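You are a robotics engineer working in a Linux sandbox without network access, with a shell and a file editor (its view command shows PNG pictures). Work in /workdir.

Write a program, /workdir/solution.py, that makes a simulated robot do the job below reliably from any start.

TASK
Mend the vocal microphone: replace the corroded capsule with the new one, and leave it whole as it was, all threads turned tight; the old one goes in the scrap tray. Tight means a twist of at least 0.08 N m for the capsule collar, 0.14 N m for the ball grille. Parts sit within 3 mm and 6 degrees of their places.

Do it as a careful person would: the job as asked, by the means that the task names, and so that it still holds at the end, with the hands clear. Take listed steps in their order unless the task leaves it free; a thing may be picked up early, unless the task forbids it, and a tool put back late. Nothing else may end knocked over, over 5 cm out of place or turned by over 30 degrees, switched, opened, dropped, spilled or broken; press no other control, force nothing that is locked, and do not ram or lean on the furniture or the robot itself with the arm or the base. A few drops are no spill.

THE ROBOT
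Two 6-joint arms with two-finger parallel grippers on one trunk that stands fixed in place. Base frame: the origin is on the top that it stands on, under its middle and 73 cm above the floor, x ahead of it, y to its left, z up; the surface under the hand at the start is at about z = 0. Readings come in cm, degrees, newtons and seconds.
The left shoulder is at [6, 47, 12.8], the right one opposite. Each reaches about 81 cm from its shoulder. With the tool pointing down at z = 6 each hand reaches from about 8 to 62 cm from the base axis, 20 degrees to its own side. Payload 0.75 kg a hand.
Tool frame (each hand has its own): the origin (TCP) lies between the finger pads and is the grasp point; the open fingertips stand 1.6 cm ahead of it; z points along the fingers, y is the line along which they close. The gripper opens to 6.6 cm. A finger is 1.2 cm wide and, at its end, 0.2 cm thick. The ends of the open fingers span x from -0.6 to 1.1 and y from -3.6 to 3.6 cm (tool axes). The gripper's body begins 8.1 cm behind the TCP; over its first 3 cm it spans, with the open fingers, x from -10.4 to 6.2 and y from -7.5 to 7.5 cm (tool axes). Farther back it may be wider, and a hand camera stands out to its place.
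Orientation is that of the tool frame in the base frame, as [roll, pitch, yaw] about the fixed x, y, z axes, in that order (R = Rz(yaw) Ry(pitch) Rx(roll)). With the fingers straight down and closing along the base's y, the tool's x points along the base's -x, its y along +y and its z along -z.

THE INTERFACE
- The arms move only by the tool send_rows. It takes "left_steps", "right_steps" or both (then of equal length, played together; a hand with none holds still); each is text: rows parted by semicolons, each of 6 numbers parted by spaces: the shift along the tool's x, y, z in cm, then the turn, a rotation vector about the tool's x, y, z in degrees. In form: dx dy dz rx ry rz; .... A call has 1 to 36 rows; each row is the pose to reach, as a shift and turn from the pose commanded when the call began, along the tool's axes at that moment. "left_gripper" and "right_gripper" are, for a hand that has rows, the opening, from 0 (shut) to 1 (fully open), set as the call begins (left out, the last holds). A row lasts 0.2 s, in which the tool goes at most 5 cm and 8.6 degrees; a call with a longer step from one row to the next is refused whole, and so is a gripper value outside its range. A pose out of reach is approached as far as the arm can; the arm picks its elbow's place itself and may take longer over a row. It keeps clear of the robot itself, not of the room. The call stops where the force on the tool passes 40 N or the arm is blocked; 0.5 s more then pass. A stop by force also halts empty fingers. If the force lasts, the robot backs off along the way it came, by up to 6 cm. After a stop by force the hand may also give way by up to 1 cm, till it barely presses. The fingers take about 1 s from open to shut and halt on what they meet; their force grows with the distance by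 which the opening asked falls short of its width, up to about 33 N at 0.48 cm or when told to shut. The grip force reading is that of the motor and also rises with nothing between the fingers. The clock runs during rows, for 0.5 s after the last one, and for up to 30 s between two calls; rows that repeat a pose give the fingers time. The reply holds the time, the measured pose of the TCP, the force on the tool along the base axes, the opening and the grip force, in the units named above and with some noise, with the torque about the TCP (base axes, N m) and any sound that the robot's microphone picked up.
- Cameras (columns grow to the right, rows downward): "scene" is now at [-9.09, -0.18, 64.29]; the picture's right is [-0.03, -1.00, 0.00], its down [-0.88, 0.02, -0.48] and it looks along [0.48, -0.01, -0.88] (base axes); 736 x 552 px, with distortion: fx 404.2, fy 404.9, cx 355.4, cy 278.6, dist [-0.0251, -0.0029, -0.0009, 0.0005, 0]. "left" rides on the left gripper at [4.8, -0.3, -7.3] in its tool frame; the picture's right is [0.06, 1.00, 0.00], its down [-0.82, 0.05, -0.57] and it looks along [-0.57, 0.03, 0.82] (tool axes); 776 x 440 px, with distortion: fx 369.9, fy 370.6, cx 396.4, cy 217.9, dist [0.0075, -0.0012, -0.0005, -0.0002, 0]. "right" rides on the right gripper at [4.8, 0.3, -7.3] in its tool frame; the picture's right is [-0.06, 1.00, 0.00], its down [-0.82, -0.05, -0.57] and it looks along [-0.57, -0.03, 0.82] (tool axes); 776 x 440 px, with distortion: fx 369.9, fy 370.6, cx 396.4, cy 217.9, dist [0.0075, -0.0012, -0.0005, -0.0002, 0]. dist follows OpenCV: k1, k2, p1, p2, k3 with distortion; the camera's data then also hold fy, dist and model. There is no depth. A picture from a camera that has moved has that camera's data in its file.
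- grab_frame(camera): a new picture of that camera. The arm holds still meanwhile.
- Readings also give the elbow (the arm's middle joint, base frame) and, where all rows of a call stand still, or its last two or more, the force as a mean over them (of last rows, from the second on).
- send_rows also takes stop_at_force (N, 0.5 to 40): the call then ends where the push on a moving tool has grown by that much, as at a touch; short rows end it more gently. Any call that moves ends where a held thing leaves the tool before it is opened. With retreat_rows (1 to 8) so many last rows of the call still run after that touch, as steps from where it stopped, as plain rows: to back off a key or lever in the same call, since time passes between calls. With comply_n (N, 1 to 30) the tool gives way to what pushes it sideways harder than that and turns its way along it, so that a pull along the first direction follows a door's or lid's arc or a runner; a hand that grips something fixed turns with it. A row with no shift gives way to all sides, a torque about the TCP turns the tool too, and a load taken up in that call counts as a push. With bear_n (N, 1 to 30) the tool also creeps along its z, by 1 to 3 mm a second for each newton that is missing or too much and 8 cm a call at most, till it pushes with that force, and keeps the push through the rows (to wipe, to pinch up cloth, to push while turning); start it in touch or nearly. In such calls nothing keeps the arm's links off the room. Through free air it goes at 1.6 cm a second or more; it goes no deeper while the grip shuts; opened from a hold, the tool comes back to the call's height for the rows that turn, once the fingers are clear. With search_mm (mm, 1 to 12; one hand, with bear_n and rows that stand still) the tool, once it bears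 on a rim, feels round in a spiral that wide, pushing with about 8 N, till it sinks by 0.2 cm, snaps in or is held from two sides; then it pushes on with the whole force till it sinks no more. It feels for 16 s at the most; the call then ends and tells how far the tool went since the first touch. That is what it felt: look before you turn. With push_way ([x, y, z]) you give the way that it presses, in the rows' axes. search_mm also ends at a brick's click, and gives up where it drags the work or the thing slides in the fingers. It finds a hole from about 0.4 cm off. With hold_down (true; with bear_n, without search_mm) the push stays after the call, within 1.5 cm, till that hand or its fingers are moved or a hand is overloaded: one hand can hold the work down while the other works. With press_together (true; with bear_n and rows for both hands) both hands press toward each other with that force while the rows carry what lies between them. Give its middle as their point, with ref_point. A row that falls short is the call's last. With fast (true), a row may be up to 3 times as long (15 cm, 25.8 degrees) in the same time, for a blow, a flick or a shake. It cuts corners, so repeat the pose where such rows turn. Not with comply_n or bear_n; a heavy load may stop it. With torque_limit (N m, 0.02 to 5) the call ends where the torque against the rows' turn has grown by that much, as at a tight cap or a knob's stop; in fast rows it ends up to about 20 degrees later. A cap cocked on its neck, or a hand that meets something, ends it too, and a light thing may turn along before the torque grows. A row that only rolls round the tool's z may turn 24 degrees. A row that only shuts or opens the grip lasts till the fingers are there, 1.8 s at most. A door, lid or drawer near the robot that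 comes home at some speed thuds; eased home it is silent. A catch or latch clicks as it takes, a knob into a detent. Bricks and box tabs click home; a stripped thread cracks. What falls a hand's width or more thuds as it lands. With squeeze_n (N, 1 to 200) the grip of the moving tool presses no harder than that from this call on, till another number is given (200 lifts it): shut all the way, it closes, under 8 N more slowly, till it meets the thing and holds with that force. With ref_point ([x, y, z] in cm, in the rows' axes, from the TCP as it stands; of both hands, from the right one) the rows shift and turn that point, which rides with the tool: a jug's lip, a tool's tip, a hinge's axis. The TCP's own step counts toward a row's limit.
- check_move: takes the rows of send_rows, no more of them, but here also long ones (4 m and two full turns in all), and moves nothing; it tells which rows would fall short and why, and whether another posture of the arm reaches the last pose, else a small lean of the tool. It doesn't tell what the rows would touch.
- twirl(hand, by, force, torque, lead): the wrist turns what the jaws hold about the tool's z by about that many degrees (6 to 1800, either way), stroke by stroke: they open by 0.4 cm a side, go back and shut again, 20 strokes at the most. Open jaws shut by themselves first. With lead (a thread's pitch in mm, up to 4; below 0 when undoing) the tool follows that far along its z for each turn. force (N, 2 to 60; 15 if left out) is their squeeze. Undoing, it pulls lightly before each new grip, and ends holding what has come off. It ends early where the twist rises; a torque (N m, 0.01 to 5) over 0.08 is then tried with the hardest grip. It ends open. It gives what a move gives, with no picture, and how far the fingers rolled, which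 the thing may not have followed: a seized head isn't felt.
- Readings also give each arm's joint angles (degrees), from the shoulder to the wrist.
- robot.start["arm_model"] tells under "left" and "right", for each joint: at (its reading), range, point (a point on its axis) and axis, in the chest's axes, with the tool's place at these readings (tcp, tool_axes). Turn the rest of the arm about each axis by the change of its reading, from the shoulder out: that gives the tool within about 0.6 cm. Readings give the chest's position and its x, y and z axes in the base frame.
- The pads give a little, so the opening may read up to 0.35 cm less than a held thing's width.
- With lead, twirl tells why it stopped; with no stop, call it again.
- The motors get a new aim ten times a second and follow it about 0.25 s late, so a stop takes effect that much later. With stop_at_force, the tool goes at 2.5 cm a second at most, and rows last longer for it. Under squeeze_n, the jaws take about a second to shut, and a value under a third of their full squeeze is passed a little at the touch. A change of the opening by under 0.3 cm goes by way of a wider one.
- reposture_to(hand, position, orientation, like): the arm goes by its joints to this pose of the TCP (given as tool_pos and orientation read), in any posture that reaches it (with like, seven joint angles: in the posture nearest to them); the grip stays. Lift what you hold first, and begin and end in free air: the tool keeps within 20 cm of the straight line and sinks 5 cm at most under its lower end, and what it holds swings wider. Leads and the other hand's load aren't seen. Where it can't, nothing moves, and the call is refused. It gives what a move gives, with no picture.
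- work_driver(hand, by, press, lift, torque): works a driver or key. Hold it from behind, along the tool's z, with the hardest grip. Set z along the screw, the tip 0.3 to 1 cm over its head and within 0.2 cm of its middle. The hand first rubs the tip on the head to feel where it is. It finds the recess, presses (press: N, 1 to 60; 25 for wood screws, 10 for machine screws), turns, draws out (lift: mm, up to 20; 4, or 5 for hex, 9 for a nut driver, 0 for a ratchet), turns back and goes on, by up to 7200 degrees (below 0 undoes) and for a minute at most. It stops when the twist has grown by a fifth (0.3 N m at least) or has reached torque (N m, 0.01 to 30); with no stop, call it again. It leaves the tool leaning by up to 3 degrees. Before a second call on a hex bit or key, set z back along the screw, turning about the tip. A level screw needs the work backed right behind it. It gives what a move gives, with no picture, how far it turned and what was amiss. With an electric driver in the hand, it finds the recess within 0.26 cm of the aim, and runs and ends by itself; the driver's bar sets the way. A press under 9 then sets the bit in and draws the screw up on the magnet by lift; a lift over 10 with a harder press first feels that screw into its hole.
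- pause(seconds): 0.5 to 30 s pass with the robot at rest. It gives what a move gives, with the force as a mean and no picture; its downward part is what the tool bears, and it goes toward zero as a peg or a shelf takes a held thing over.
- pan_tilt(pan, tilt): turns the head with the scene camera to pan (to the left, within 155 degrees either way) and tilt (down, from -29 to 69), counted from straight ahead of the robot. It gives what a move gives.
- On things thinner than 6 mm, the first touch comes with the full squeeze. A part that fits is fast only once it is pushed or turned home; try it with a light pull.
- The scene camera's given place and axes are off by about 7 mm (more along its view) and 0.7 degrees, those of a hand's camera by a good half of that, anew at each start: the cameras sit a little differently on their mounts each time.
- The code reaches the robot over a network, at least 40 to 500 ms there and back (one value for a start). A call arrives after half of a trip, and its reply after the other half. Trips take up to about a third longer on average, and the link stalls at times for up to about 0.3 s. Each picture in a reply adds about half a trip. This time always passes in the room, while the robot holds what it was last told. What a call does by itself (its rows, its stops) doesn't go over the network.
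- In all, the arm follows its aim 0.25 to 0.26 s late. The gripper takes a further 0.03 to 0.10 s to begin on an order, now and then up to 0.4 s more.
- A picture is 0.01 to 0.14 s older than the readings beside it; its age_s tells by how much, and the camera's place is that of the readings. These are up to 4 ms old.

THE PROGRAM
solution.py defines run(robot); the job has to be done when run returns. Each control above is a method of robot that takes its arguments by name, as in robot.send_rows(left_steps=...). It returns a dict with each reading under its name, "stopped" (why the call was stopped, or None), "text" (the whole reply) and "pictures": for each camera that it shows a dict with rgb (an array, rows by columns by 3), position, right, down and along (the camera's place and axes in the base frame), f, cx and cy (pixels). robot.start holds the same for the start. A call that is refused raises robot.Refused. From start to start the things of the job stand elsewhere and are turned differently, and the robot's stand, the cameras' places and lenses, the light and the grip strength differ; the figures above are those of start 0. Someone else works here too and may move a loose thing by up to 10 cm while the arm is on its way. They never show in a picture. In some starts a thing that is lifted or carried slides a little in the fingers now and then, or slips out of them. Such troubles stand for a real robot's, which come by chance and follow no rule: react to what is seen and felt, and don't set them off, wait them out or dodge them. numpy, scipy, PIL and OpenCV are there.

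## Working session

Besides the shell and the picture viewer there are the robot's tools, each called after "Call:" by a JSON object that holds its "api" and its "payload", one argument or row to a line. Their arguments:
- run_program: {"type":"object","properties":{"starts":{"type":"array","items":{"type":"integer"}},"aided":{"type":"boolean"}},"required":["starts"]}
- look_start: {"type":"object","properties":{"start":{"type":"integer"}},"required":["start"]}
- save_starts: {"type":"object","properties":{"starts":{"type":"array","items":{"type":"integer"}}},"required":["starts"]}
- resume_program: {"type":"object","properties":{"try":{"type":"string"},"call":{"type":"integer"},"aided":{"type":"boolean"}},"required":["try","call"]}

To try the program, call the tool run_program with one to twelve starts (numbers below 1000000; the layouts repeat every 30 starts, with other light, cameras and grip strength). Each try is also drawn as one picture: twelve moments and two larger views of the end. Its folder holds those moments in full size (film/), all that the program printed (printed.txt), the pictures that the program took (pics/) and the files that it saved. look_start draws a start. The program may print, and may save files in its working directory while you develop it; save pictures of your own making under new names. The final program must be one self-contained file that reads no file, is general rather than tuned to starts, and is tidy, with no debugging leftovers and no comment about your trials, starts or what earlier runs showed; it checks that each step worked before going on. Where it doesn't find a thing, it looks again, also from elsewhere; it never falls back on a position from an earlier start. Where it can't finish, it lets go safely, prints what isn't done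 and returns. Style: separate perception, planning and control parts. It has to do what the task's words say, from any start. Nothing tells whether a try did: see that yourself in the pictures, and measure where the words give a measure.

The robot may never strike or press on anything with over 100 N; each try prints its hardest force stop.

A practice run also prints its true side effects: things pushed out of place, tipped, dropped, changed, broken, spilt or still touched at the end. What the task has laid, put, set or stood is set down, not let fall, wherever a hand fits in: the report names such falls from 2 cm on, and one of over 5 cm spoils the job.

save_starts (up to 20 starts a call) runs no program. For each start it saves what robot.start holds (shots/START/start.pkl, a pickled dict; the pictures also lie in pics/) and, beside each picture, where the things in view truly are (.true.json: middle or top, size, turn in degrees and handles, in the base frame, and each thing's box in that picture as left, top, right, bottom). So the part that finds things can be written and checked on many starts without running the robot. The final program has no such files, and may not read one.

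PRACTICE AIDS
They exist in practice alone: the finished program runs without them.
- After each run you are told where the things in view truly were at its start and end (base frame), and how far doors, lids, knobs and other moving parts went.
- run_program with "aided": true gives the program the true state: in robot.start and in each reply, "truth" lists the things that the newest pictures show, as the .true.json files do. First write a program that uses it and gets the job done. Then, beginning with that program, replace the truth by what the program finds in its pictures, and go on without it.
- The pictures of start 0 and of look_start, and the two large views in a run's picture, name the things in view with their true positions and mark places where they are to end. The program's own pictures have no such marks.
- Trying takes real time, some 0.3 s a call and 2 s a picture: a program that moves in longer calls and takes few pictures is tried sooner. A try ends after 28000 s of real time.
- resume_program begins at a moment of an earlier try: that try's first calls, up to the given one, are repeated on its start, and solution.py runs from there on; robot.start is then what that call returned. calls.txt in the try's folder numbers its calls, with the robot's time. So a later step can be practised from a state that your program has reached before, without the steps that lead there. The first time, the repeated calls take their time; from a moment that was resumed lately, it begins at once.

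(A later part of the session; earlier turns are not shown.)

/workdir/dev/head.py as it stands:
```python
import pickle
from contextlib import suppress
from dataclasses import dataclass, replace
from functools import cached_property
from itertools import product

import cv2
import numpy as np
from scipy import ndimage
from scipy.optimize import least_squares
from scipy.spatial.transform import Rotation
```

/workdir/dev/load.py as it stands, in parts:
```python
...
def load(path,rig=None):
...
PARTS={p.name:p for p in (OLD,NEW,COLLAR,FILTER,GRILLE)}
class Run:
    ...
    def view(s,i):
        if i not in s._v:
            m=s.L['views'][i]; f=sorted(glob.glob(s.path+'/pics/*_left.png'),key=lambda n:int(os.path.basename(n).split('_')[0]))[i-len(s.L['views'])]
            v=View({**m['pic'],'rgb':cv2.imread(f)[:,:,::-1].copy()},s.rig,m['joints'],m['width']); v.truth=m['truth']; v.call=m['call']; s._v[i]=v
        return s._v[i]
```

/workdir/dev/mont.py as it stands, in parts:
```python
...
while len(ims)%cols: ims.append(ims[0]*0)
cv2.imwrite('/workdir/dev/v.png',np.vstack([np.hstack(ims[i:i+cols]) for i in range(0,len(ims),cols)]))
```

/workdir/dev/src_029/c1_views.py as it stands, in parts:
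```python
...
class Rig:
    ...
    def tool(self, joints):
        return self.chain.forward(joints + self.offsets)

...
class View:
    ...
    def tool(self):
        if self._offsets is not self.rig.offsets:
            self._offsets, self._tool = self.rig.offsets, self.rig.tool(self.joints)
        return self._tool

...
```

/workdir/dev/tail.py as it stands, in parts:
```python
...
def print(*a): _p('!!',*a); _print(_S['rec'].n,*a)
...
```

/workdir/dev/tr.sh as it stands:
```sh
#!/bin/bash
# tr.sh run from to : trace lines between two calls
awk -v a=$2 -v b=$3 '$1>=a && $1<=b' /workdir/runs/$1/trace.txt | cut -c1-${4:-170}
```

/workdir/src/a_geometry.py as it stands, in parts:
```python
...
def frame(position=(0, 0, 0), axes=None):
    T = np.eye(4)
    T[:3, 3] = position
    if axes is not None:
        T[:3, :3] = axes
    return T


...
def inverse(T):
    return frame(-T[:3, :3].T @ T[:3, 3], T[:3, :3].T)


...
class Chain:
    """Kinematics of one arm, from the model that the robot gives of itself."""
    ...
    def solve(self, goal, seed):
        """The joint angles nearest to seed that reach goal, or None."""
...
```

```bash
cd /workdir && cat > dev/lg.py <<'E'
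import pickle,sys,numpy as np
np.set_printoptions(precision=2,suppress=True,linewidth=220)
d=pickle.load(open(f'/workdir/runs/{sys.argv[1]}/log.pkl','rb'))
for n,name,k,pos,ori,q,F,T,w,st,t,aim in d['log']:
    if int(sys.argv[2])<=n<=int(sys.argv[3]):
        q=np.array(q)[[0,1,3,4,5,6]]
        print(n,name[:4],np.array(pos),'q',q,'lag',aim-q,'F',np.array(F),w,st or '',k or '')
E
python3 dev/lg.py 030_start15 287 300; echo; python3 dev/lg.py 030_start1 296 312;  dev/tr.sh 030_start1 285 330; echo; python3 dev/lg.py 030_start22 424 435
```

```text
287 send [ 17.74 -12.97   7.98] q [79.8 53.6 32.9 -2.7 83.5  3.9] lag [ 0.07 -2.19  1.17  0.32 -0.85  0.02] F [-0.4 -0.4  2.7] 1.66  
288 send [ 17.62 -12.85   7.42] q [79.8 54.  33.3 -2.5 83.5  3.8] lag [ 0.19 -0.9   1.33  0.49 -1.12  0.07] F [-2.  12.2 -1.2] 1.66  
289 send [ 17.63 -13.01   7.47] q [79.9 54.1 32.9 -2.6 83.3  3.7] lag [ 0.12 -0.88  1.74  0.61 -0.81  0.04] F [ 0.6 -1.  -1.5] 1.66  
290 send [ 17.62 -13.     6.42] q [79.9 54.  35.2 -2.6 81.3  3.7] lag [ 0.07 -1.6  -1.32  0.48  1.15  0.05] F [  3.8 -16.7   0.7] 1.66  
291 send [ 17.59 -12.89   5.72] q [79.9 53.8 36.8 -2.6 80.   3.8] lag [ 0.04 -1.89 -0.51  0.51  0.77  0.1 ] F [  2.7 -18.4  -0.8] 1.66  
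292 send [ 17.59 -12.82   5.15] q [79.9 53.6 38.3 -2.6 78.7  3.8] lag [ 0.02 -1.91 -0.64  0.51  0.86  0.15] F [  3.3 -16.6  -0.7] 1.66  
293 send [ 17.61 -12.87   4.87] q [79.9 53.6 38.9 -2.6 78.   3.8] lag [-0.01 -1.96 -0.12  0.51  0.34  0.12] F [ 0.4  5.4 -1.9] 1.66  
294 send [ 17.62 -13.01   4.91] q [79.9 53.6 38.9 -2.6 77.5  3.8] lag [-0.   -1.13  0.79  0.52 -0.35  0.05] F [ 0.5 -4.1  2. ] 1.66  
295 send [ 17.62 -13.09   4.5 ] q [79.9 53.6 39.7 -2.6 76.5  3.8] lag [ 0.   -0.94  0.7   0.53 -0.28 -0.02] F [ 0.5 -5.1  1.4] 1.66  
296 send [ 17.62 -13.1    5.26] q [79.9 53.7 37.9 -2.6 78.2  3.8] lag [-0.05 -0.86  3.22  0.57 -2.7  -0.11] F [-2.9 13.5 -1.2] 1.66  
297 send [ 17.63 -13.12   6.95] q [79.9 53.8 34.5 -2.6 81.6  3.8] lag [ 0.   -0.48  4.1   0.59 -4.1  -0.09] F [-2.5 13.1 -2.8] 1.66  
298 send [ 17.6  -12.95   6.78] q [79.9 53.8 34.7 -2.6 81.9  3.8] lag [ 0.01 -0.61  0.89  0.58 -1.26 -0.07] F [-1.   8.1 -0.3] 1.66  
299 send [ 17.6  -13.02   7.27] q [79.9 54.2 33.2 -2.6 83.   3.8] lag [-0.01 -0.91  2.5   0.59 -1.83 -0.03] F [-1.7  9.9 -2.7] 1.66  
300 send [ 17.68 -13.18   9.08] q [79.9 54.3 29.5 -2.7 85.7  3.8] lag [-0.02 -0.82  4.16  0.68 -3.27 -0.14] F [-2.3 13.  -2.2] 1.66  

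296 send [17.15 -9.86  7.34] q [77.2 53.8 33.2  4.8 92.3 91.2] lag [ 0.28 -1.89 -1.57  0.4   1.38 -0.02] F [  4.3 -18.5   1. ] 1.62  
297 send [17.27 -9.87  6.43] q [77.1 53.9 34.9  4.9 90.6 90.9] lag [ 0.28 -2.58 -0.06  0.3   0.66  0.1 ] F [-1.6  2.7 -2.1] 1.62  
298 send [17.35 -9.96  6.27] q [77.1 53.9 35.1  4.9 90.1 90.9] lag [ 0.2  -1.61  0.8   0.31  0.01  0.01] F [ 2.1 -8.5  1.5] 1.62  
299 send [17.25 -9.81  5.06] q [77.2 54.  37.3  4.8 88.4 90.9] lag [ 0.31 -1.59 -0.42  0.3   0.65  0.16] F [  3.  -12.8   0.9] 1.62  
300 send [ 17.29 -10.     5.52] q [77.2 53.9 36.5  4.8 88.6 90.9] lag [ 0.36 -1.26  1.43  0.33 -0.58  0.11] F [-1.3  5.7 -1.1] 1.62  
301 send [ 17.25 -10.19   5.44] q [77.2 54.  36.7  4.9 87.9 90.9] lag [ 0.21 -1.14  0.64  0.32 -0.21  0.07] F [-1.8  5.8  0.3] 1.62  
302 send [ 17.3  -10.39   6.57] q [77.2 53.9 34.5  4.9 89.5 91. ] lag [ 0.16 -0.68  3.85  0.38 -2.64 -0.06] F [ 0.9 -5.2  0. ] 1.62  
303 send [ 17.28 -10.44   6.57] q [77.2 53.9 34.6  5.  89.3 91. ] lag [ 0.31 -1.65  2.1   0.34 -1.37  0.1 ] F [-0.5  3.1 -0.9] 3.56  {'left_gripper': 0.5454545454545455, 'squeeze_n': 200}
304 send [ 17.35 -10.73   9.09] q [77.2 54.  29.6  5.  92.8 91. ] lag [ 0.31 -1.75  7.1   0.34 -4.87  0.1 ] F [-0.8  6.  -0.9] 3.56  
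305 send [ 17.26 -10.37   8.5 ] q [77.2 54.6 29.6  5.  93.8 90.9] lag [ 0.25 -2.27  2.56  0.43 -2.28  0.22] F [-1.   0.8  0.6] 3.56  
306 send [ 17.22 -10.32   9.71] q [77.2 54.6 27.2  5.1 95.9 91.1] lag [ 0.21 -1.64  5.01  0.33 -3.17  0.06] F [ 2.6 -7.7  1.3] 3.56  
307 send [ 17.22 -10.21  10.44] q [77.2 55.4 24.2  5.1 98.4 91.3] lag [ 0.16 -2.96  5.49  0.32 -3.67 -0.05] F [-2.5 12.1 -1.4] 3.56  
308 send [ 17.28 -10.22  11.48] q [ 77.2  59.1  15.    5.  103.9  91.3] lag [ 0.11 -5.07 11.16  0.3  -6.49 -0.17] F [-1.6  4.9 -1.3] 3.56  
309 paus [ 17.29 -10.24  11.51] q [ 77.2  59.2  14.7   5.  104.   91.3] lag [ 0.03 -3.18  5.49  0.31 -2.72 -0.33] F [-0.1  3.7 -1.1] 3.56  {'seconds': 1.5}
310 send [ 17.31 -10.24  11.52] q [ 77.2  59.6  13.9   5.  104.5  91.3] lag [ 0.03 -3.58  6.29  0.31 -3.22 -0.33] F [0.1 2.  0.5] 5.07  {'left_gripper': 0.7666666666666668, 'squeeze_n': 200}
311 send [ 17.35 -10.27  11.51] q [ 77.2  60.1  12.9   4.9 105.   91.4] lag [ 0.03 -4.08  7.29  0.41 -3.72 -0.43] F [ 0.2 -0.1  0.7] 6.56  {'left_gripper': 1.0, 'squeeze_n': 200}
312 send [13.66  1.9  14.43] q [79.3 13.  89.9  2.8 65.7  3.5] lag [ -2.07  43.02 -69.71   2.51  35.58  87.47] F [ 2.8 -8.7  1.1] 6.56  
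 285    creep 15.80->17.00 True err [ 0.02 -0.03  0.04] F [-0.4  0.9 -3.5] n 4
 289    creep 17.04->19.10 True err [ 0.01  0.04 -0.02] F [ 0.4  0.5 -4.8] n 4
 290   find_held corroded [ 0.3  -0.02  3.35]z[ 0.02 -0.01 -1.  ] sup 0.72 err[-0.02  0.17  0.01] tilt 1/0 0.2s
 290 scrap corroded@[ 0.3  -0.02  3.35]z[ 0.02 -0.01 -1.  ]
 290  set_down [18.23 -9.93  0.4 ]z[0. 0. 1.]
 292   find_held corroded [ 0.3  -0.04  3.31]z[ 0.02 -0.01 -1.  ] sup 0.75 err[-0.14  0.16 -0.02] tilt 1/1 0.2s
 301    creep 7.54->4.40 False err [-0.03 -0.27  0.66] F [-1.8  5.8  0.3] n 6
 308 !! Setback: a pose is out of reach
 308 recover
 311 take corroded
 311  find_tray
 315  pick corroded [18.23 -9.93  0.4 ]z[0. 0. 1.]
 317   find_again corroded [ 18.21 -10.63   0.36]z[0. 0. 1.] sup 0.73 err[-0.13  0.16 -0.06] tilt 0/0 0.2s
 329    creep 8.82->3.70 True err [-0.04  0.14 -0.32] F [-2.5 12.2  0.6] n 9

424 send [21.3  -0.07 15.11] q [ 57.4  48.7  41.3  43.8 115.4  67.2] lag [ 0.26  0.55 -0.57  0.13  0.6   0.51] F [ 0.4 -2.4  2.5] 1.68  
425 send [21.3  -0.08 14.82] q [ 57.4  48.8  41.6  43.5 115.2  66.7] lag [ 0.27  0.51 -0.29  0.21  0.35  0.44] F [-0.3 -0.4  3.1] 1.68  
426 send [21.33 -0.05 14.69] q [ 57.2  48.5  42.7  43.9 114.5  66.3] lag [ 0.42  0.89 -0.77 -0.28  0.67  0.41] F [  7.8 -12.1   7.7] 1.68  
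427 send [21.33 -0.04 14.68] q [ 57.1  48.3  43.2  44.2 114.2  66. ] lag [ 0.43  0.28 -0.35 -0.68  0.39  0.27] F [-0.9  2.7  7.8] 1.68  
428 send [21.31 -0.04 14.6 ] q [ 57.1  48.5  43.   44.2 114.3  66. ] lag [ 0.75  1.    0.14 -1.11  0.08  0.01] F [-2.2  6.3 14.8] 1.67  
429 send [21.3  -0.07 14.57] q [ 57.2  48.7  42.6  44.1 114.6  66.2] lag [ 0.92  1.54  0.54 -1.5  -0.26 -0.26] F [-1.7  1.1  2.6] 1.66  
430 send [21.03 -0.15 14.48] q [ 57.6  48.7  42.6  43.7 114.6  66.3] lag [ 0.14  0.86 -0.83  0.08  0.72  0.5 ] F [ 0.5 -0.9  1.2] 3.55  {'left_gripper': 0.5454545454545455, 'squeeze_n': 200}
431 send [21.42 -0.18 14.71] q [ 57.6  51.2  37.5  43.9 117.7  68.6] lag [ 0.14 -1.64  4.27 -0.12 -2.38 -1.8 ] F [-7.2 10.2 -1.1] 3.55  
432 send [22.32 -0.28 15.34] q [ 56.8  52.8  33.1  45.  119.5  70.3] lag [ 0.67 -0.76  3.26 -0.87 -1.37 -1.3 ] F [-3.2  5.2  0.1] 3.55  
433 send [23.18 -0.44 16.16] q [ 55.9  55.8  25.9  47.3 122.4  73.4] lag [ 0.71 -2.46  6.74 -1.96 -2.8  -3.04] F [-1.5  2.7  1. ] 3.55  
434 paus [23.18 -0.44 16.13] q [ 55.9  55.8  26.   47.3 122.4  73.4] lag [-0.07  0.24  0.11 -0.04 -0.16 -0.21] F [ 0.5 -1.1  1.7] 3.55  {'seconds': 1.5}
435 send [23.18 -0.43 16.12] q [ 55.9  55.8  26.1  47.3 122.4  73.4] lag [-0.07  0.24  0.01 -0.04 -0.16 -0.21] F [ 1.2 -3.2  1.1] 5.04  {'left_gripper': 0.7651515151515151, 'squeeze_n': 200}
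```

```bash
cd /workdir && cat > dev/t_band.py <<'E'
import pickle,sys,glob,numpy as np
np.set_printoptions(precision=2,suppress=True,linewidth=220)
import matplotlib; matplotlib.use('Agg'); import matplotlib.pyplot as plt
fig,ax=plt.subplots(3,4,figsize=(18,11))
for c,run in enumerate(['030_start15','030_start1','030_start17','030_start22']):
    d=pickle.load(open(f'/workdir/runs/{run}/log.pkl','rb')); L=d['log']
    Q=np.array([np.array(l[5])[[0,1,3,4,5,6]] for l in L]); A=np.array([l[-1] for l in L]); F=np.array([l[6] for l in L]); P=np.array([l[3] for l in L])
    lag=A[2:]-Q[1:-1]; mv=Q[1:-1]-Q[:-2]; da=A[2:]-A[1:-1]; ok=np.abs(F[1:-1,2])<5.5
    r=np.hypot(P[1:-1,0]-6,P[1:-1,1]-47)
    for i,j in enumerate((0,1,2)):
        for s,col in((1,'r'),(-1,'b')):
            m=ok&(mv[:,j]*s>0.25)&(np.abs(mv[:,j])<3)&(np.abs(lag[:,j])<3)
            ax[i,c].plot(r[m],lag[m,j],col+'.',ms=4)
        ax[i,c].set_title(f'{run} j{j}'); ax[i,c].grid()
plt.tight_layout(); plt.savefig('dev/v.png',dpi=70)
E
python3 dev/t_band.py
```

```text
Traceback (most recent call last):
  File "/workdir/dev/t_band.py", line 3, in <module>
    import matplotlib; matplotlib.use('Agg'); import matplotlib.pyplot as plt
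    ^^^^^^^^^^^^^^^^^
ModuleNotFoundError: No module named 'matplotlib'
```

View /workdir/dev/v.png

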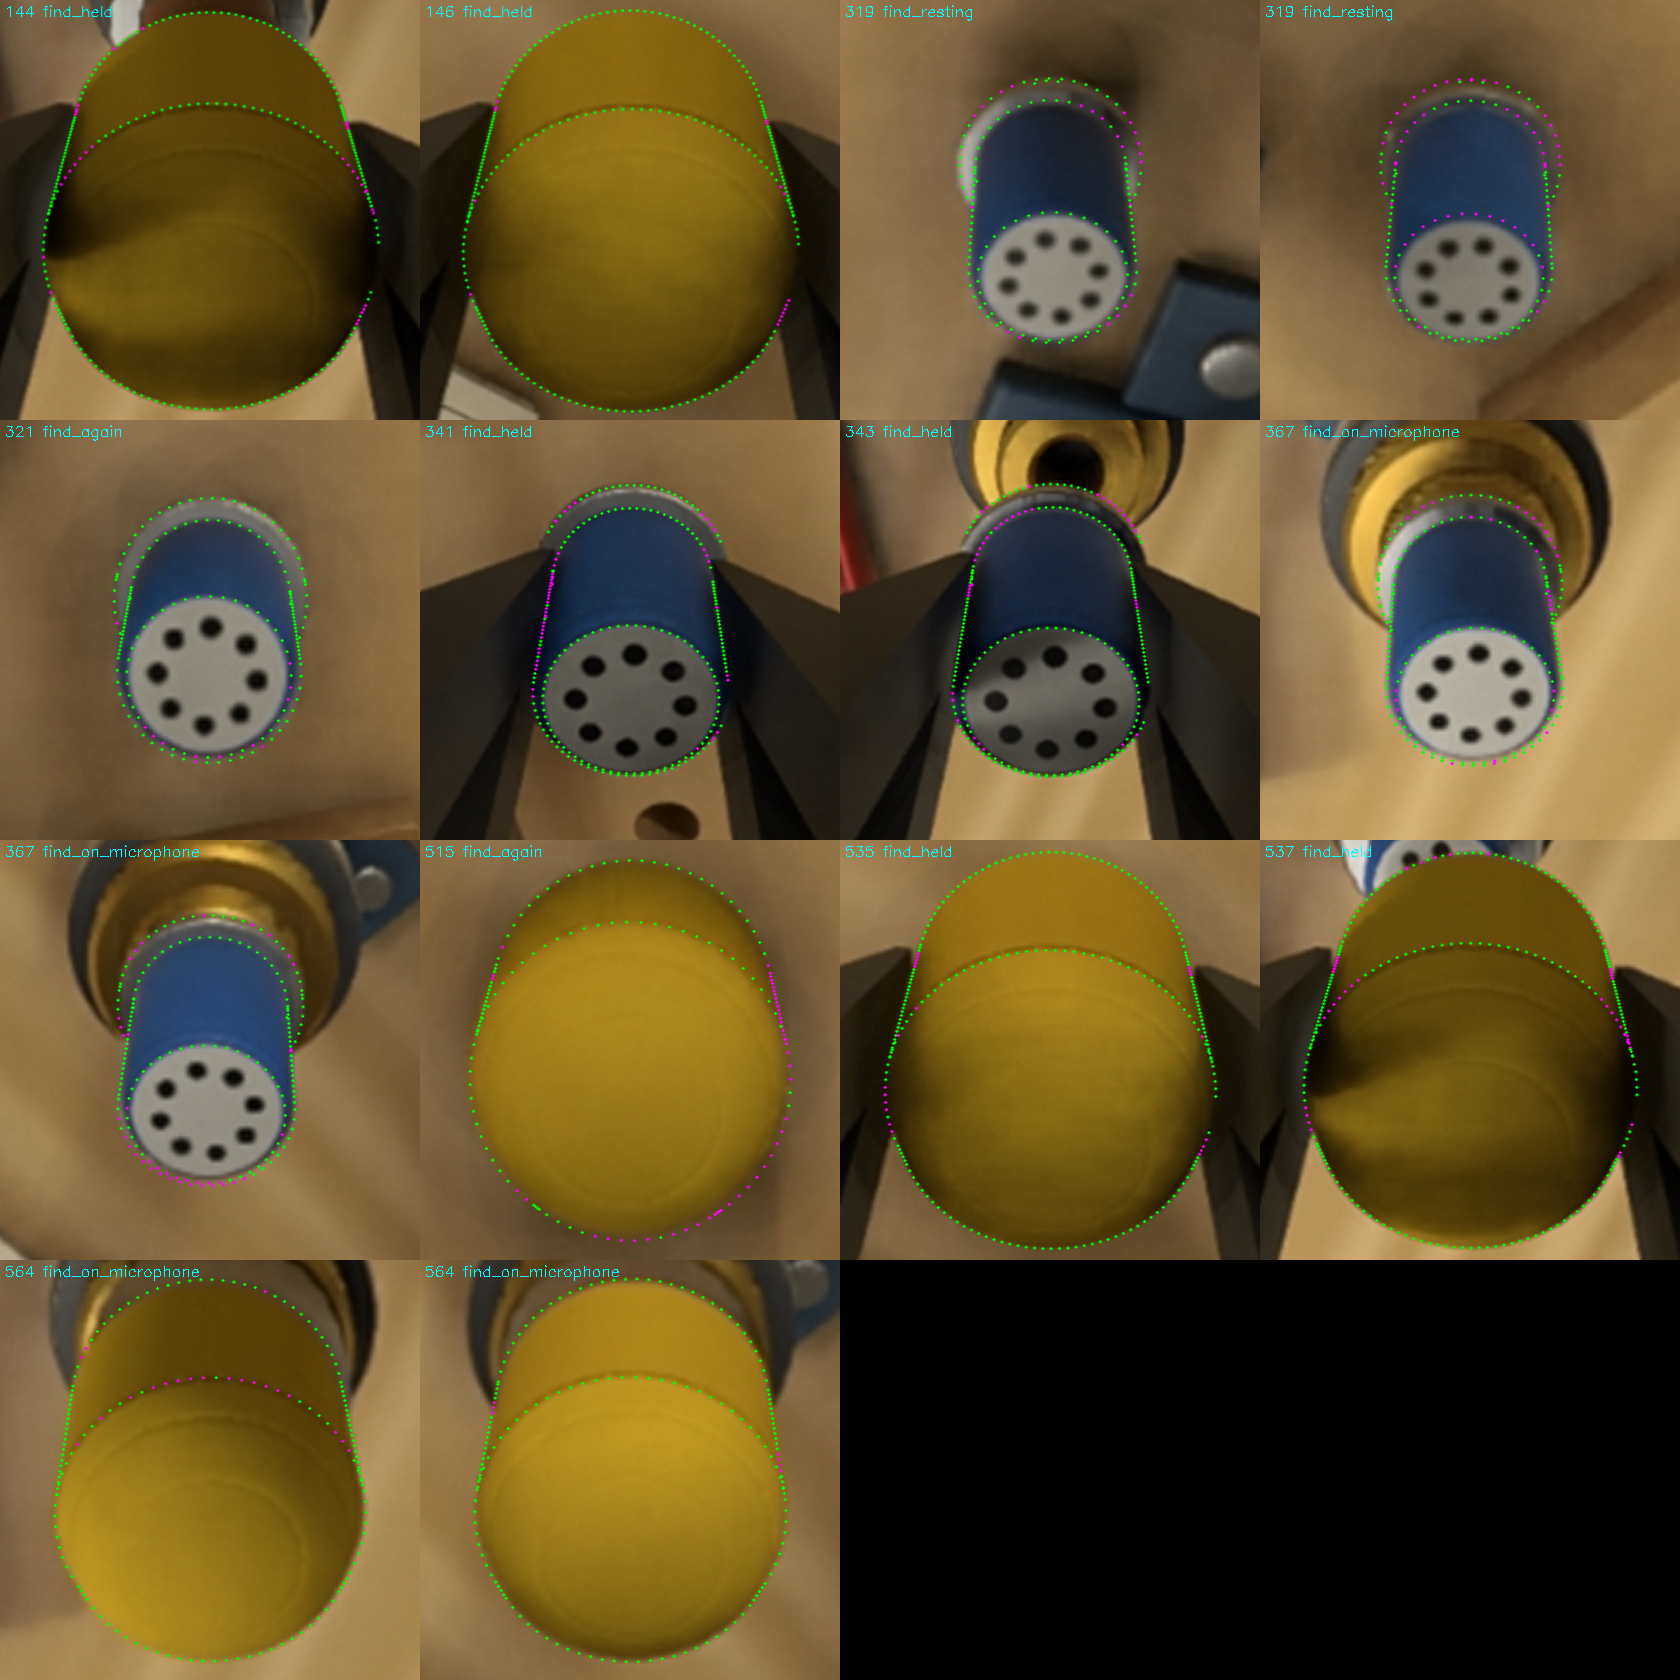

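```bash
cd /workdir && cat > dev/t_band.py <<'E'
import pickle,sys,glob,numpy as np
np.set_printoptions(precision=2,suppress=True,linewidth=220)
for run in sorted(glob.glob('/workdir/runs/030*')):
    d=pickle.load(open(f'{run}/log.pkl','rb')); L=d['log']
    Q=np.array([np.array(l[5])[[0,1,3,4,5,6]] for l in L]); A=np.array([l[-1] for l in L]); F=np.array([l[6] for l in L]); P=np.array([l[3] for l in L])
    lag=A[2:]-Q[1:-1]; mv=Q[1:-1]-Q[:-2]; ok=np.abs(F[1:-1,2])<5.5
    q=np.radians(Q[1:-1]); a=np.sin(q[:,1]); b=np.sin(q[:,1]+q[:,2]); c=np.sin(q[:,1]+q[:,2]+q[:,4])
    print(run[-7:],end=' ')
    for j in (0,1,2,4):
        s=np.sign(mv[:,j]); m=ok&(np.abs(mv[:,j])>0.25)&(np.abs(lag[:,j])<3)
        X=np.c_[np.ones(len(a)),a,b,c,s,s*a] if j<2 else np.c_[np.ones(len(a)),a,b,c,s,s*b]
        w=np.ones(m.sum())
        for _ in range(8):
            x=np.linalg.lstsq(X[m]*w[:,None],lag[m,j]*w,rcond=None)[0]; r=lag[m,j]-X[m]@x; w=1/np.sqrt(1+(r/0.15)**2)
        print(f'j{j}',x,'%.2f'%np.median(np.abs(r)),end=' ' if j in(0,2) else '\n        ')
    print()
E
python3 dev/t_band.py
```

```text
_start1 j0 [ 0.78  0.13 -0.77  0.14  0.02  0.07] 0.10 j1 [-0.22 -1.14  0.01 -0.08  0.51  0.52] 0.22
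        j2 [ 1.36  0.95 -1.57  1.12  0.23  0.27] 0.22 j4 [-0.73 -0.83  0.82  0.37  0.49 -0.27] 0.18
        
start15 j0 [ 0.55  0.21 -0.6  -0.27  0.06 -0.12] 0.12 j1 [ 0.2  -1.01 -0.37 -0.42  0.6   0.27] 0.15
        j2 [ 0.62  0.47 -0.71  0.52  0.18  0.22] 0.19 j4 [-0.1  -0.41  0.05 -0.6   0.53 -0.42] 0.17
        
start16 j0 [-0.52  0.14  0.42 -0.16  0.08 -0.14] 0.10 j1 [-0.4  -1.23  0.5  -0.52  0.6   0.36] 0.13
        j2 [ 1.06  0.78 -1.45  0.16  0.25  0.08] 0.21 j4 [ 0.1  -0.61  0.2  -0.58  0.61 -0.49] 0.18
        
start17 j0 [-0.    0.62 -0.4   1.59  0.08 -0.05] 0.25 j1 [ 0.24 -1.12 -0.54 -0.46  0.54  0.38] 0.19
        j2 [-0.86  0.85  0.55  1.16  0.28  0.18] 0.14 j4 [-0.72  0.34  0.6   0.92  0.16  0.05] 0.20
        
start20 j0 [-0.35  0.    0.34  0.55  0.09 -0.26] 0.12 j1 [-0.04 -1.26  0.2  -0.74  0.57  0.44] 0.18
        j2 [ 0.21  0.88 -0.55 -0.19  0.74 -0.35] 0.23 j4 [-0.05 -0.66  0.3  -0.3   0.69 -0.52] 0.18
        
start21 j0 [-0.21 -0.03  0.07 -0.41  0.04  0.02] 0.11 j1 [-0.28 -1.01 -0.1   0.13  0.57  0.46] 0.14
        j2 [ 0.54  0.81 -0.73 -0.03  0.02  0.43] 0.13 j4 [-0.27 -0.78  0.33 -0.07  0.37 -0.18] 0.13
        
start22 j0 [ 0.74  0.19 -0.85  0.05  0.08 -0.04] 0.15 j1 [-0.11 -0.69  0.35 -0.17  0.52  0.55] 0.15
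        j2 [ 0.13  0.27 -0.69 -0.22  0.42 -0.07] 0.25 j4 [ 0.61 -0.27 -0.26 -0.02  0.46 -0.33] 0.21
        
start25 j0 [-0.58 -0.09  0.49 -0.24  0.08  0.07] 0.12 j1 [ 0.26 -1.1  -0.29 -0.06  0.58  0.37] 0.16
        j2 [ 0.13  0.57 -0.34 -0.6   0.63 -0.24] 0.20 j4 [-0.09 -0.48  0.2   0.19  0.82 -0.65] 0.17
        
start27 j0 [ 0.76  0.47 -0.9  -1.04  0.06 -0.48] 0.11 j1 [-0.33 -1.13 -0.17 -0.42  0.55  0.42] 0.16
        j2 [-0.26  0.04  0.05 -0.7   0.26  0.11] 0.18 j4 [-0.22 -0.53  0.28 -0.25  0.2  -0.05] 0.14
        
_start5 j0 [ 1.53  0.11 -1.66 -0.23  0.16 -0.23] 0.09 j1 [ 0.54 -1.13 -0.4  -0.6   0.65  0.35] 0.19
        j2 [ 0.33  0.8  -0.71  0.54 -0.58  1.01] 0.24 j4 [ 0.06 -0.56  0.2  -0.23  0.16  0.01] 0.21
        
```

```bash
cd /workdir && cat > dev/t_band.py <<'E'
import pickle,sys,glob,numpy as np
np.set_printoptions(precision=2,suppress=True,linewidth=220)
# reversal pairs: consecutive moves of a joint in opposite directions at nearly the same posture
rows={j:[] for j in range(6)}
for run in sorted(glob.glob('/workdir/runs/030*')+glob.glob('/workdir/runs/029*')):
    d=pickle.load(open(f'{run}/log.pkl','rb')); L=d['log']
    Q=np.array([np.array(l[5])[[0,1,3,4,5,6]] for l in L]); A=np.array([l[-1] for l in L]); F=np.array([l[6] for l in L]); P=np.array([l[3] for l in L]); W=np.array([l[8] for l in L])
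    lag=A[2:]-Q[1:-1]; mv=Q[1:-1]-Q[:-2]; da=A[2:]-A[1:-1]; ok=np.abs(F[1:-1,2])<5.5; q=Q[1:-1]
    for j in range(5):
        idx=np.nonzero(ok&(np.abs(mv[:,j])>0.19)&(mv[:,j]*da[:,j]>0))[0]
        for i,k in zip(idx,idx[1:]):
            if k-i<6 and mv[i,j]*mv[k,j]<0 and np.abs(q[k]-q[i])[:5].max()<6:
                rows[j].append((np.sin(np.radians(q[i,1])),np.sin(np.radians(q[i,1]+q[i,2])),(lag[k,j]-lag[i,j])*np.sign(mv[k,j])/2,abs(mv[k,j]),abs(mv[i,j])))
for j in range(5):
    R=np.array(rows[j]); print('joint',j,len(R),np.percentile(R[:,2],[10,25,50,75,90]))
    for lo,hi in((-1,0),(0,.25),(.25,.5),(.5,.7),(.7,1)):
        m=(R[:,0]>=lo)&(R[:,0]<hi)
        if m.sum()>3: print('   a',lo,hi,m.sum(),np.percentile(R[m,2],[10,25,50,75,90]))
E
python3 dev/t_band.py
```

```text
joint 0 438 [-0.07 -0.    0.05  0.12  0.22]
   a -1 0 273 [-0.09 -0.02  0.04  0.13  0.26]
   a 0 0.25 103 [-0.01  0.01  0.06  0.11  0.15]
   a 0.25 0.5 44 [-0.01  0.02  0.06  0.1   0.15]
   a 0.5 0.7 14 [-0.05 -0.    0.07  0.1   0.12]
   a 0.7 1 4 [-0.01 -0.01  0.01  0.04  0.08]
joint 1 440 [0.09 0.28 0.43 0.59 0.74]
   a -1 0 252 [0.1  0.27 0.35 0.44 0.52]
   a 0 0.25 100 [0.01 0.43 0.54 0.62 0.72]
   a 0.25 0.5 56 [0.1  0.54 0.64 0.77 0.82]
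   a 0.5 0.7 17 [0.48 0.66 0.78 0.85 0.93]
   a 0.7 1 15 [0.57 0.67 0.77 0.87 0.95]
joint 2 710 [0.07 0.22 0.34 0.44 0.54]
   a -1 0 138 [0.27 0.33 0.4  0.48 0.54]
   a 0 0.25 211 [0.2  0.27 0.36 0.44 0.55]
   a 0.25 0.5 244 [0.06 0.18 0.31 0.43 0.53]
   a 0.5 0.7 58 [-0.06  0.05  0.29  0.41  0.54]
   a 0.7 1 59 [-0.05  0.05  0.16  0.31  0.44]
joint 3 638 [-0.19 -0.05  0.01  0.09  0.26]
   a -1 0 319 [-0.43 -0.14  0.02  0.21  0.42]
   a 0 0.25 163 [-0.06 -0.03  0.    0.05  0.12]
   a 0.25 0.5 103 [-0.07 -0.03  0.01  0.05  0.11]
   a 0.5 0.7 33 [-0.07 -0.05 -0.01  0.01  0.08]
   a 0.7 1 20 [-0.06 -0.04  0.02  0.03  0.12]
joint 4 814 [-0.07  0.02  0.12  0.23  0.33]
   a -1 0 221 [-0.03  0.05  0.17  0.28  0.35]
   a 0 0.25 230 [-0.03  0.04  0.14  0.24  0.31]
   a 0.25 0.5 262 [-0.08  0.01  0.08  0.19  0.29]
   a 0.5 0.7 61 [-0.11 -0.04  0.09  0.22  0.32]
   a 0.7 1 40 [-0.18 -0.09  0.01  0.19  0.29]
```

```bash
cd /workdir && cat dev/load.py; python3 - <<'E'
import pickle
d=pickle.load(open('/workdir/runs/030_start27/log.pkl','rb'))
v=[v for v in d['views'] if 'new capsule' in v['truth']][-8]
for k,t in v['truth'].items(): print(t)
E
grep -n -A8 "fit new" runs/030_start27/trace.txt | cut -c1-170 | head -60
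```

```text
import glob,os,time,sys
for _f in ['/workdir/dev/head.py']+sorted(glob.glob('/workdir/src/*.py')): exec(compile(open(_f).read(),_f,'exec'))
np.set_printoptions(precision=2,suppress=True,linewidth=200)
def load(path,rig=None):
    d=pickle.load(open(path if path.endswith('pkl') else path+'/log.pkl','rb')); rig=rig or Rig(d['start']); views=[]; last=d['start']
    for i,(n,k,r,tag) in enumerate(d['log']):
        if n=='grab_frame':
            if 'left' not in r['pictures']: continue
            p=dict(r['pictures']['left']); p['rgb']=cv2.imdecode(p['rgb'],1)
            v=View(p,rig,np.array(last['left_joint angles'])[Chain.JOINTS],last['left_gripper_width']); v.tag=tag; v.call=i+1; v.truth={t['name']:t for t in r.get('truth',[])}; views.append(v)
        elif 'left_tool_pos' in r: last=r
    return d,rig,views
def show(ims,cols,name='v.png',sc=1):
    ims=[cv2.resize(a,None,fx=sc,fy=sc,interpolation=cv2.INTER_AREA) if sc!=1 else a for a in ims]
    while len(ims)%cols: ims.append(ims[0]*0)
    cv2.imwrite('/workdir/dev/'+name,np.vstack([np.hstack(ims[i:i+cols]) for i in range(0,len(ims),cols)])[:,:,::-1])
def overlay(v,items,size=200,zoom=2,text='',centre=None):
    "items: (shape,pose[,others])"
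    O=[Outline(v,*it) for it in items]; allp=np.concatenate([o.pixels for o in O])
    c=centre if centre is not None else (np.array(v.size)/2 if not len(allp) else (allp.min(0)+allp.max(0))/2)
    M=np.array([[zoom,0,zoom*(size/2-c[0])],[0,zoom,zoom*(size/2-c[1])]]); a=cv2.warpAffine(v.rgb,M,(int(size*zoom),)*2,flags=cv2.INTER_CUBIC)
    for o in O:
        if not len(o.points): continue
        s=o.snap(2)
        for p,w in zip(o.pixels@M[:,:2].T+M[:,2],s): cv2.circle(a,tuple(int(x*8) for x in p),7,(0,255,0) if w>.4 else (255,0,255),-1,cv2.LINE_AA,3)
    cv2.putText(a,text,(4,16),0,.5,(0,255,255),1); return a
import json
def load_pic(path,rig,width,q=None):
    j=json.load(open(path.replace('.png','.json'))); j['rgb']=cv2.imread(path)[:,:,::-1].copy()
    return View(j,rig,np.array([69,10,80,0,90,60.]) if q is None else q,width)
PARTS={p.name:p for p in (OLD,NEW,COLLAR,FILTER,GRILLE)}
class Run:
        s.path=path; s.L=pickle.load(open(path+'/log.pkl','rb')); s.rig=Rig(s.L['start']); s.rig.set_errors(s.L['errors']); s.mic=s.L['mic']; s.fits=s.L['fits']; s._v={}
    def view(s,i):
        if i not in s._v:
            m=s.L['views'][i]; f=sorted(glob.glob(s.path+'/pics/*_left.png'),key=lambda n:int(os.path.basename(n).split('_')[0]))[i-len(s.L['views'])]
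            v=View({**m['pic'],'rgb':cv2.imread(f)[:,:,::-1].copy()},s.rig,m['joints'],m['width']); v.truth=m['truth']; v.call=m['call']; s._v[i]=v
        return s._v[i]
{'name': 'new capsule', 'centre': [19.8, 10.0, 14.5], 'size': [2.2, 2.2, 3.9], 'yaw': 74.0, 'tilt': 0, 'foot_top_z': [12.5, 16.4]}
{'name': 'ball grille', 'centre': [10.3, 18.8, 7.0], 'size': [5.2, 5.2, 5.8], 'yaw': 4.0, 'tilt': 0, 'foot_top_z': [4.1, 10.0]}
{'name': 'corroded capsule', 'centre': [12.5, -2.6, 2.4], 'size': [2.2, 2.2, 3.9], 'yaw': -90.0, 'tilt': 0, 'foot_top_z': [0.4, 4.3]}
{'name': 'scrap tray', 'centre': [12.7, -2.4, 1.4], 'size': [10.0, 9.0, 2.8], 'yaw': -86.0, 'tilt': 0, 'foot_top_z': [0.0, 2.8]}
{'name': 'capsule stand', 'centre': [22.2, 21.7, 1.3], 'size': [5.0, 5.0, 2.6], 'yaw': -81.0, 'tilt': 0, 'foot_top_z': [0.0, 2.6]}
{'name': 'diffuser frame', 'centre': [27.3, -42.0, 1.6], 'size': [20.7, 20.8, 3.2], 'yaw': -90.0, 'tilt': 0, 'foot_top_z': [0.0, 3.3]}
{'name': 'medium block', 'centre': [16.8, -17.5, 2.8], 'size': [4.2, 4.2, 5.5], 'yaw': -88.0, 'tilt': 0, 'foot_top_z': [0.0, 5.5]}
{'name': 'microphone leaflet', 'centre': [46.3, 12.5, 13.3], 'size': [42.0, 19.3, 26.5], 'yaw': -102.0, 'tilt': 0, 'foot_top_z': [0.0, 26.5]}
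{'name': 'diffuser leaflet', 'centre': [56.7, -42.0, 13.3], 'size': [42.0, 19.3, 26.5], 'yaw': -90.0, 'tilt': 0, 'foot_top_z': [0.0, 26.5]}
{'name': 'long block', 'centre': [24.8, -17.5, 4.0], 'size': [4.2, 4.2, 8.0], 'yaw': -94.0, 'tilt': 0, 'foot_top_z': [0.0, 8.0]}
{'name': 'extra long block', 'centre': [40.8, -25.5, 5.3], 'size': [4.2, 4.2, 10.5], 'yaw': -91.0, 'tilt': 0, 'foot_top_z': [0.0, 10.5]}
{'name': 'short block', 'centre': [16.8, -25.5, 1.5], 'size': [4.2, 4.2, 3.0], 'yaw': -83.0, 'tilt': 0, 'foot_top_z': [0.0, 3.0]}
74: 355 fit new -75
75- 355  slide_on -75 [0. 0.]
76- 357   find_held new [0.51 0.07 3.23]z[-0.01 -0.01 -1.  ] sup 0.74 err[ 0.09 -0.19 -0.03] tilt 1/0 0.2s
77- 357   find_handle [0. 0.]
78- 361    creep 18.11->17.33 True err [-0.02 -0.03  0.14] F [-0.1 -0.3  1.7] n 3
79- 367    creep 17.42->14.83 False err [0.14 0.08 1.92] F [-0.6  5.9 11.6] n 4
80- 368 !! Setback: the new capsule didn't slide on
81- 368 recover
82- 374   creep 16.66->19.03 True err [0.03 0.02 0.06] F [-0.4 -0.5 -3.5] n 5
--
84: 374 fit new -45
85- 374  slide_on -45 [-0.  0.]
86- 376   find_held new [0.55 0.04 3.22]z[-0.02 -0.   -1.  ] sup 0.77 err[ 0.13 -0.24 -0.06] tilt 1/1 0.3s
87- 376   find_handle [0. 0.]
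88- 380    creep 18.23->17.33 True err [0.   0.07 0.02] F [ 0.7 -1.   1.9] n 3
89- 385    creep 17.31->14.83 False err [0.03 0.02 1.99] F [ 0.   0.4 12. ] n 3
90- 386 !! Setback: the new capsule didn't slide on
91- 386 recover
92- 391   creep 16.82->19.03 True err [-0.02  0.02 -0.02] F [-0.1 -0.4 -2. ] n 4
--
94: 391 fit new -105
95- 391  slide_on -105 [ 0.01 -0.08]
96- 393   find_held new [0.54 0.05 3.21]z[-0.02 -0.01 -1.  ] sup 0.73 err[ 0.17 -0.22 -0.02] tilt 1/1 0.3s
97- 393   find_handle [0. 0.]
98- 397    creep 18.28->17.33 True err [ 0.01 -0.   -0.18] F [ 1.1 -6.1  1.6] n 3
99- 403    creep 17.31->14.83 False err [ 0.02 -0.04  2.09] F [ 0.3 -0.6 13. ] n 3
100- 404 !! Setback: the new capsule didn't slide on
101- 404 recover
102- 409   creep 16.95->19.03 True err [-0.   -0.01  0.09] F [-0.6 -0.4 -3.5] n 4
--
118: 453 fit new -15
119- 453  slide_on -15 [-0.08 -0.01]
120- 455   find_held new [0.56 0.04 3.25]z[-0.02 -0.   -1.  ] sup 0.78 err[ 0.14 -0.29 -0.02] tilt 1/1 0.2s
121- 455   find_handle [0. 0.]
122- 459    creep 18.22->17.36 True err [-0.03 -0.01  0.1 ] F [ 0.8 -1.7  1.2] n 2
123- 465    settle [ 0.    0.02 -0.   -0.08  0.04 -0.01] n 6
124- 471   SOUND ['heard: snap']
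125- 472    creep 17.36->14.86 False err [0.08 0.08 0.81] F [-0.2  4.2 14.5] n 7
126- 481    creep 15.68->21.68 True err [-0.01  0.02  0.07] F [ 0.1 -0.9 -2.2] n 7
```

```bash
cd /workdir && cat > dev/t_ins.py <<'E'
exec(open('/workdir/dev/load.py').read())
import re
for path in sys.argv[2:]:
    R=Run(path); tr=open(path+'/trace.txt').read().split('\n')
    calls=[int(l.split()[0]) for l in tr if re.match(r'\s*\d+ fit '+sys.argv[1],l)]
    for c in calls:
        f=next(f for f in R.fits if f['kind']=='find_held' and f['call']>c); v=R.view(f['views'][0]); hold=inverse(v.tool)@f['pose']; part=PARTS[f['part']]
        print(path[-7:],c,'hold',hold[:3,3],hold[:3,2],'toolx',v.tool[:2,0])
        for n,name,k,pos,ori,q,F,T,w,st,t,aim in R.L['log']:
            if n<=f['call']: continue
            if k or name=='pause': break
            P=R.rig.tool(R.rig.chain.solve(frame(pos,Rotation.from_euler('xyz',ori,degrees=True).as_matrix()),np.array(q)[Chain.JOINTS]))@hold
            if P[2,3]<part.entry+0.25: print('    ',n,P[:3,3]-[*R.mic,0],'tilt',P[:2,2]*57.3,'F',np.array(F))
E
python3 dev/t_ins.py new runs/030_start27 runs/030_start1
```

```text
start27 355 hold [0.51 0.07 3.23] [-0.01 -0.01 -1.  ] toolx [-0.26  0.97]
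     364 [ 0.01 -0.02 13.87] tilt [-0.08  0.13] F [-0.1 -0.9  2.2]
     365 [ 0.04  0.02 13.62] tilt [-0.08  0.13] F [ 0.9 -0.1  1.9]
     366 [ 0.12  0.08 13.54] tilt [-0.01 -0.06] F [-0.4  3.8  5.5]
     367 [ 0.14  0.08 13.52] tilt [-0.01 -0.06] F [-0.6  5.9 11.6]
     368 [ 0.12  0.16 13.41] tilt [ 0.01 -0.37] F [-1.1  4.3 -2.7]
start27 374 hold [0.55 0.04 3.22] [-0.02 -0.   -1.  ] toolx [-0.71  0.71]
     383 [-0.01 -0.01 13.74] tilt [-0.07  0.09] F [ 0.8 -1.5  2.5]
     384 [-0.01 -0.03 13.67] tilt [-0.14  0.16] F [0.  0.7 3.6]
     385 [ 0.04  0.01 13.59] tilt [-0.15  0.16] F [ 0.   0.4 12. ]
     386 [ 0.05  0.04 13.59] tilt [-0.07  0.09] F [-1.2  2.7 -1.2]
start27 391 hold [0.54 0.05 3.21] [-0.02 -0.01 -1.  ] toolx [0.26 0.97]
     397 [ 0.02 -0.07 13.92] tilt [ 0.11 -0.22] F [ 1.1 -6.1  1.6]
     398 [ 0.07 -0.05 13.93] tilt [ 0.01 -0.21] F [ 1.9 -3.2 -1.5]
     399 [ 0.06 -0.   13.96] tilt [ 0.1  -0.32] F [ 0.4 -1.3 -3.6]
     401 [ 0.04 -0.14 13.89] tilt [0.09 0.29] F [ 1.5 -3.4  2.5]
     402 [ 0.01 -0.13 13.7 ] tilt [0.01 0.4 ] F [ 0.3 -0.9  4.4]
     403 [ 0.03 -0.15 13.69] tilt [-0.07  0.51] F [ 0.3 -0.6 13. ]
     404 [-0.02 -0.06 13.71] tilt [-0.01  0.2 ] F [-0.8  1.3 -1.9]
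start27 453 hold [0.56 0.04 3.25] [-0.02 -0.   -1.  ] toolx [-0.97  0.26]
     460 [ 0.01  0.09 13.97] tilt [-0.24 -0.38] F [-1.1  4.3 -2.3]
     463 [-0.11 -0.07 14.  ] tilt [0.14 0.07] F [ 2.5 -5.  -0.2]
     464 [-0.19 -0.07 14.03] tilt [ 0.02 -0.02] F [ 0.9 -2.9 -2.4]
     466 [-0.06  0.07 13.77] tilt [ 0.02 -0.02] F [ 1.2 -2.   1.7]
     467 [-0.07  0.03 13.55] tilt [-0.05  0.2 ] F [ 1.7 -1.7  3.2]
     468 [-0.03  0.03 13.51] tilt [-0.15  0.21] F [0.6 0.5 7.2]
     469 [-0.02  0.07 13.03] tilt [-0.09 -0.1 ] F [-0.8  0.9  3.2]
     470 [-0.03  0.05 12.65] tilt [ 0.   -0.12] F [-0.3  1.8  2.6]
     471 [-0.    0.07 12.41] tilt [-0.09 -0.1 ] F [0.2 3.1 8. ]
     472 [ 0.01  0.07 12.4 ] tilt [-0.08 -0.  ] F [-0.2  4.2 14.5]
     473 [ 0.    0.06 12.41] tilt [ 0.01 -0.02] F [-2.2  5.1 -0.6]
_start1 392 hold [ 0.33 -0.04  3.33] [-0.01 -0.01 -1.  ] toolx [-0.26  0.97]
     398 [-0.01 -0.11 13.95] tilt [0.04 0.25] F [ 1.  -3.3  2.2]
     399 [ 0.06  0.04 13.89] tilt [ 0.01 -0.06] F [-0.9  3.9 -2.6]
     406 [-0.06  0.03 14.01] tilt [ 0.15 -0.23] F [ 0.8 -3.   2.8]
     407 [ 0.06  0.03 14.02] tilt [-0.16 -0.21] F [-1.2  3.7 -3.1]
     408 [ 0.07  0.01 14.04] tilt [-0.16 -0.21] F [ 0.   0.7 -0.8]
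     409 [ 0.14 -0.01 13.75] tilt [-0.13  0.1 ] F [ 1.8 -4.8  1.2]
     410 [-0.05 -0.05 13.59] tilt [0.26 0.19] F [-0.1 -0.4  4.3]
     411 [-0.08 -0.05 13.54] tilt [0.21 0.39] F [ 0.5 -1.6 13.9]
     412 [-0.07 -0.02 13.55] tilt [0.23 0.3 ] F [-2.3  4.4  0. ]
_start1 418 hold [ 0.34 -0.05  3.33] [-0.02 -0.01 -1.  ] toolx [0.25 0.97]
     425 [-0.02 -0.1  13.87] tilt [0.04 0.19] F [0.1 2.  1.1]
     426 [-0.02 -0.07 13.75] tilt [0.11 0.06] F [ 0.5 -0.3  2.5]
     427 [-0.11 -0.03 13.53] tilt [ 0.08 -0.03] F [-0.5 -2.8 11.1]
     428 [-0.15  0.07 13.53] tilt [ 0.12 -0.25] F [ 0.1  1.7 -2. ]
_start1 433 hold [ 0.34 -0.04  3.34] [-0.02 -0.01 -1.  ] toolx [-0.71  0.7 ]
     440 [ 0.06 -0.1  13.83] tilt [0.02 0.05] F [-0.2 -1.7  3.5]
     441 [-0.03 -0.05 13.56] tilt [ 0.02 -0.09] F [-0.1 -1.9  5.8]
     442 [-0.07 -0.03 12.99] tilt [ 0.1  -0.03] F [-0.4 -1.4  4.3]
     443 [-0.08 -0.04 12.91] tilt [ 0.1  -0.02] F [-1.8  4.2  0.9]
     444 [-0.06 -0.03 12.59] tilt [ 0.1  -0.01] F [-1.1  0.3  3.9]
     445 [-0.07 -0.05 12.43] tilt [0.04 0.07] F [-0.9  0.3 12.5]
     446 [-0.06 -0.04 12.45] tilt [-0.04  0.01] F [ 0.3 -0.5  3.4]
```

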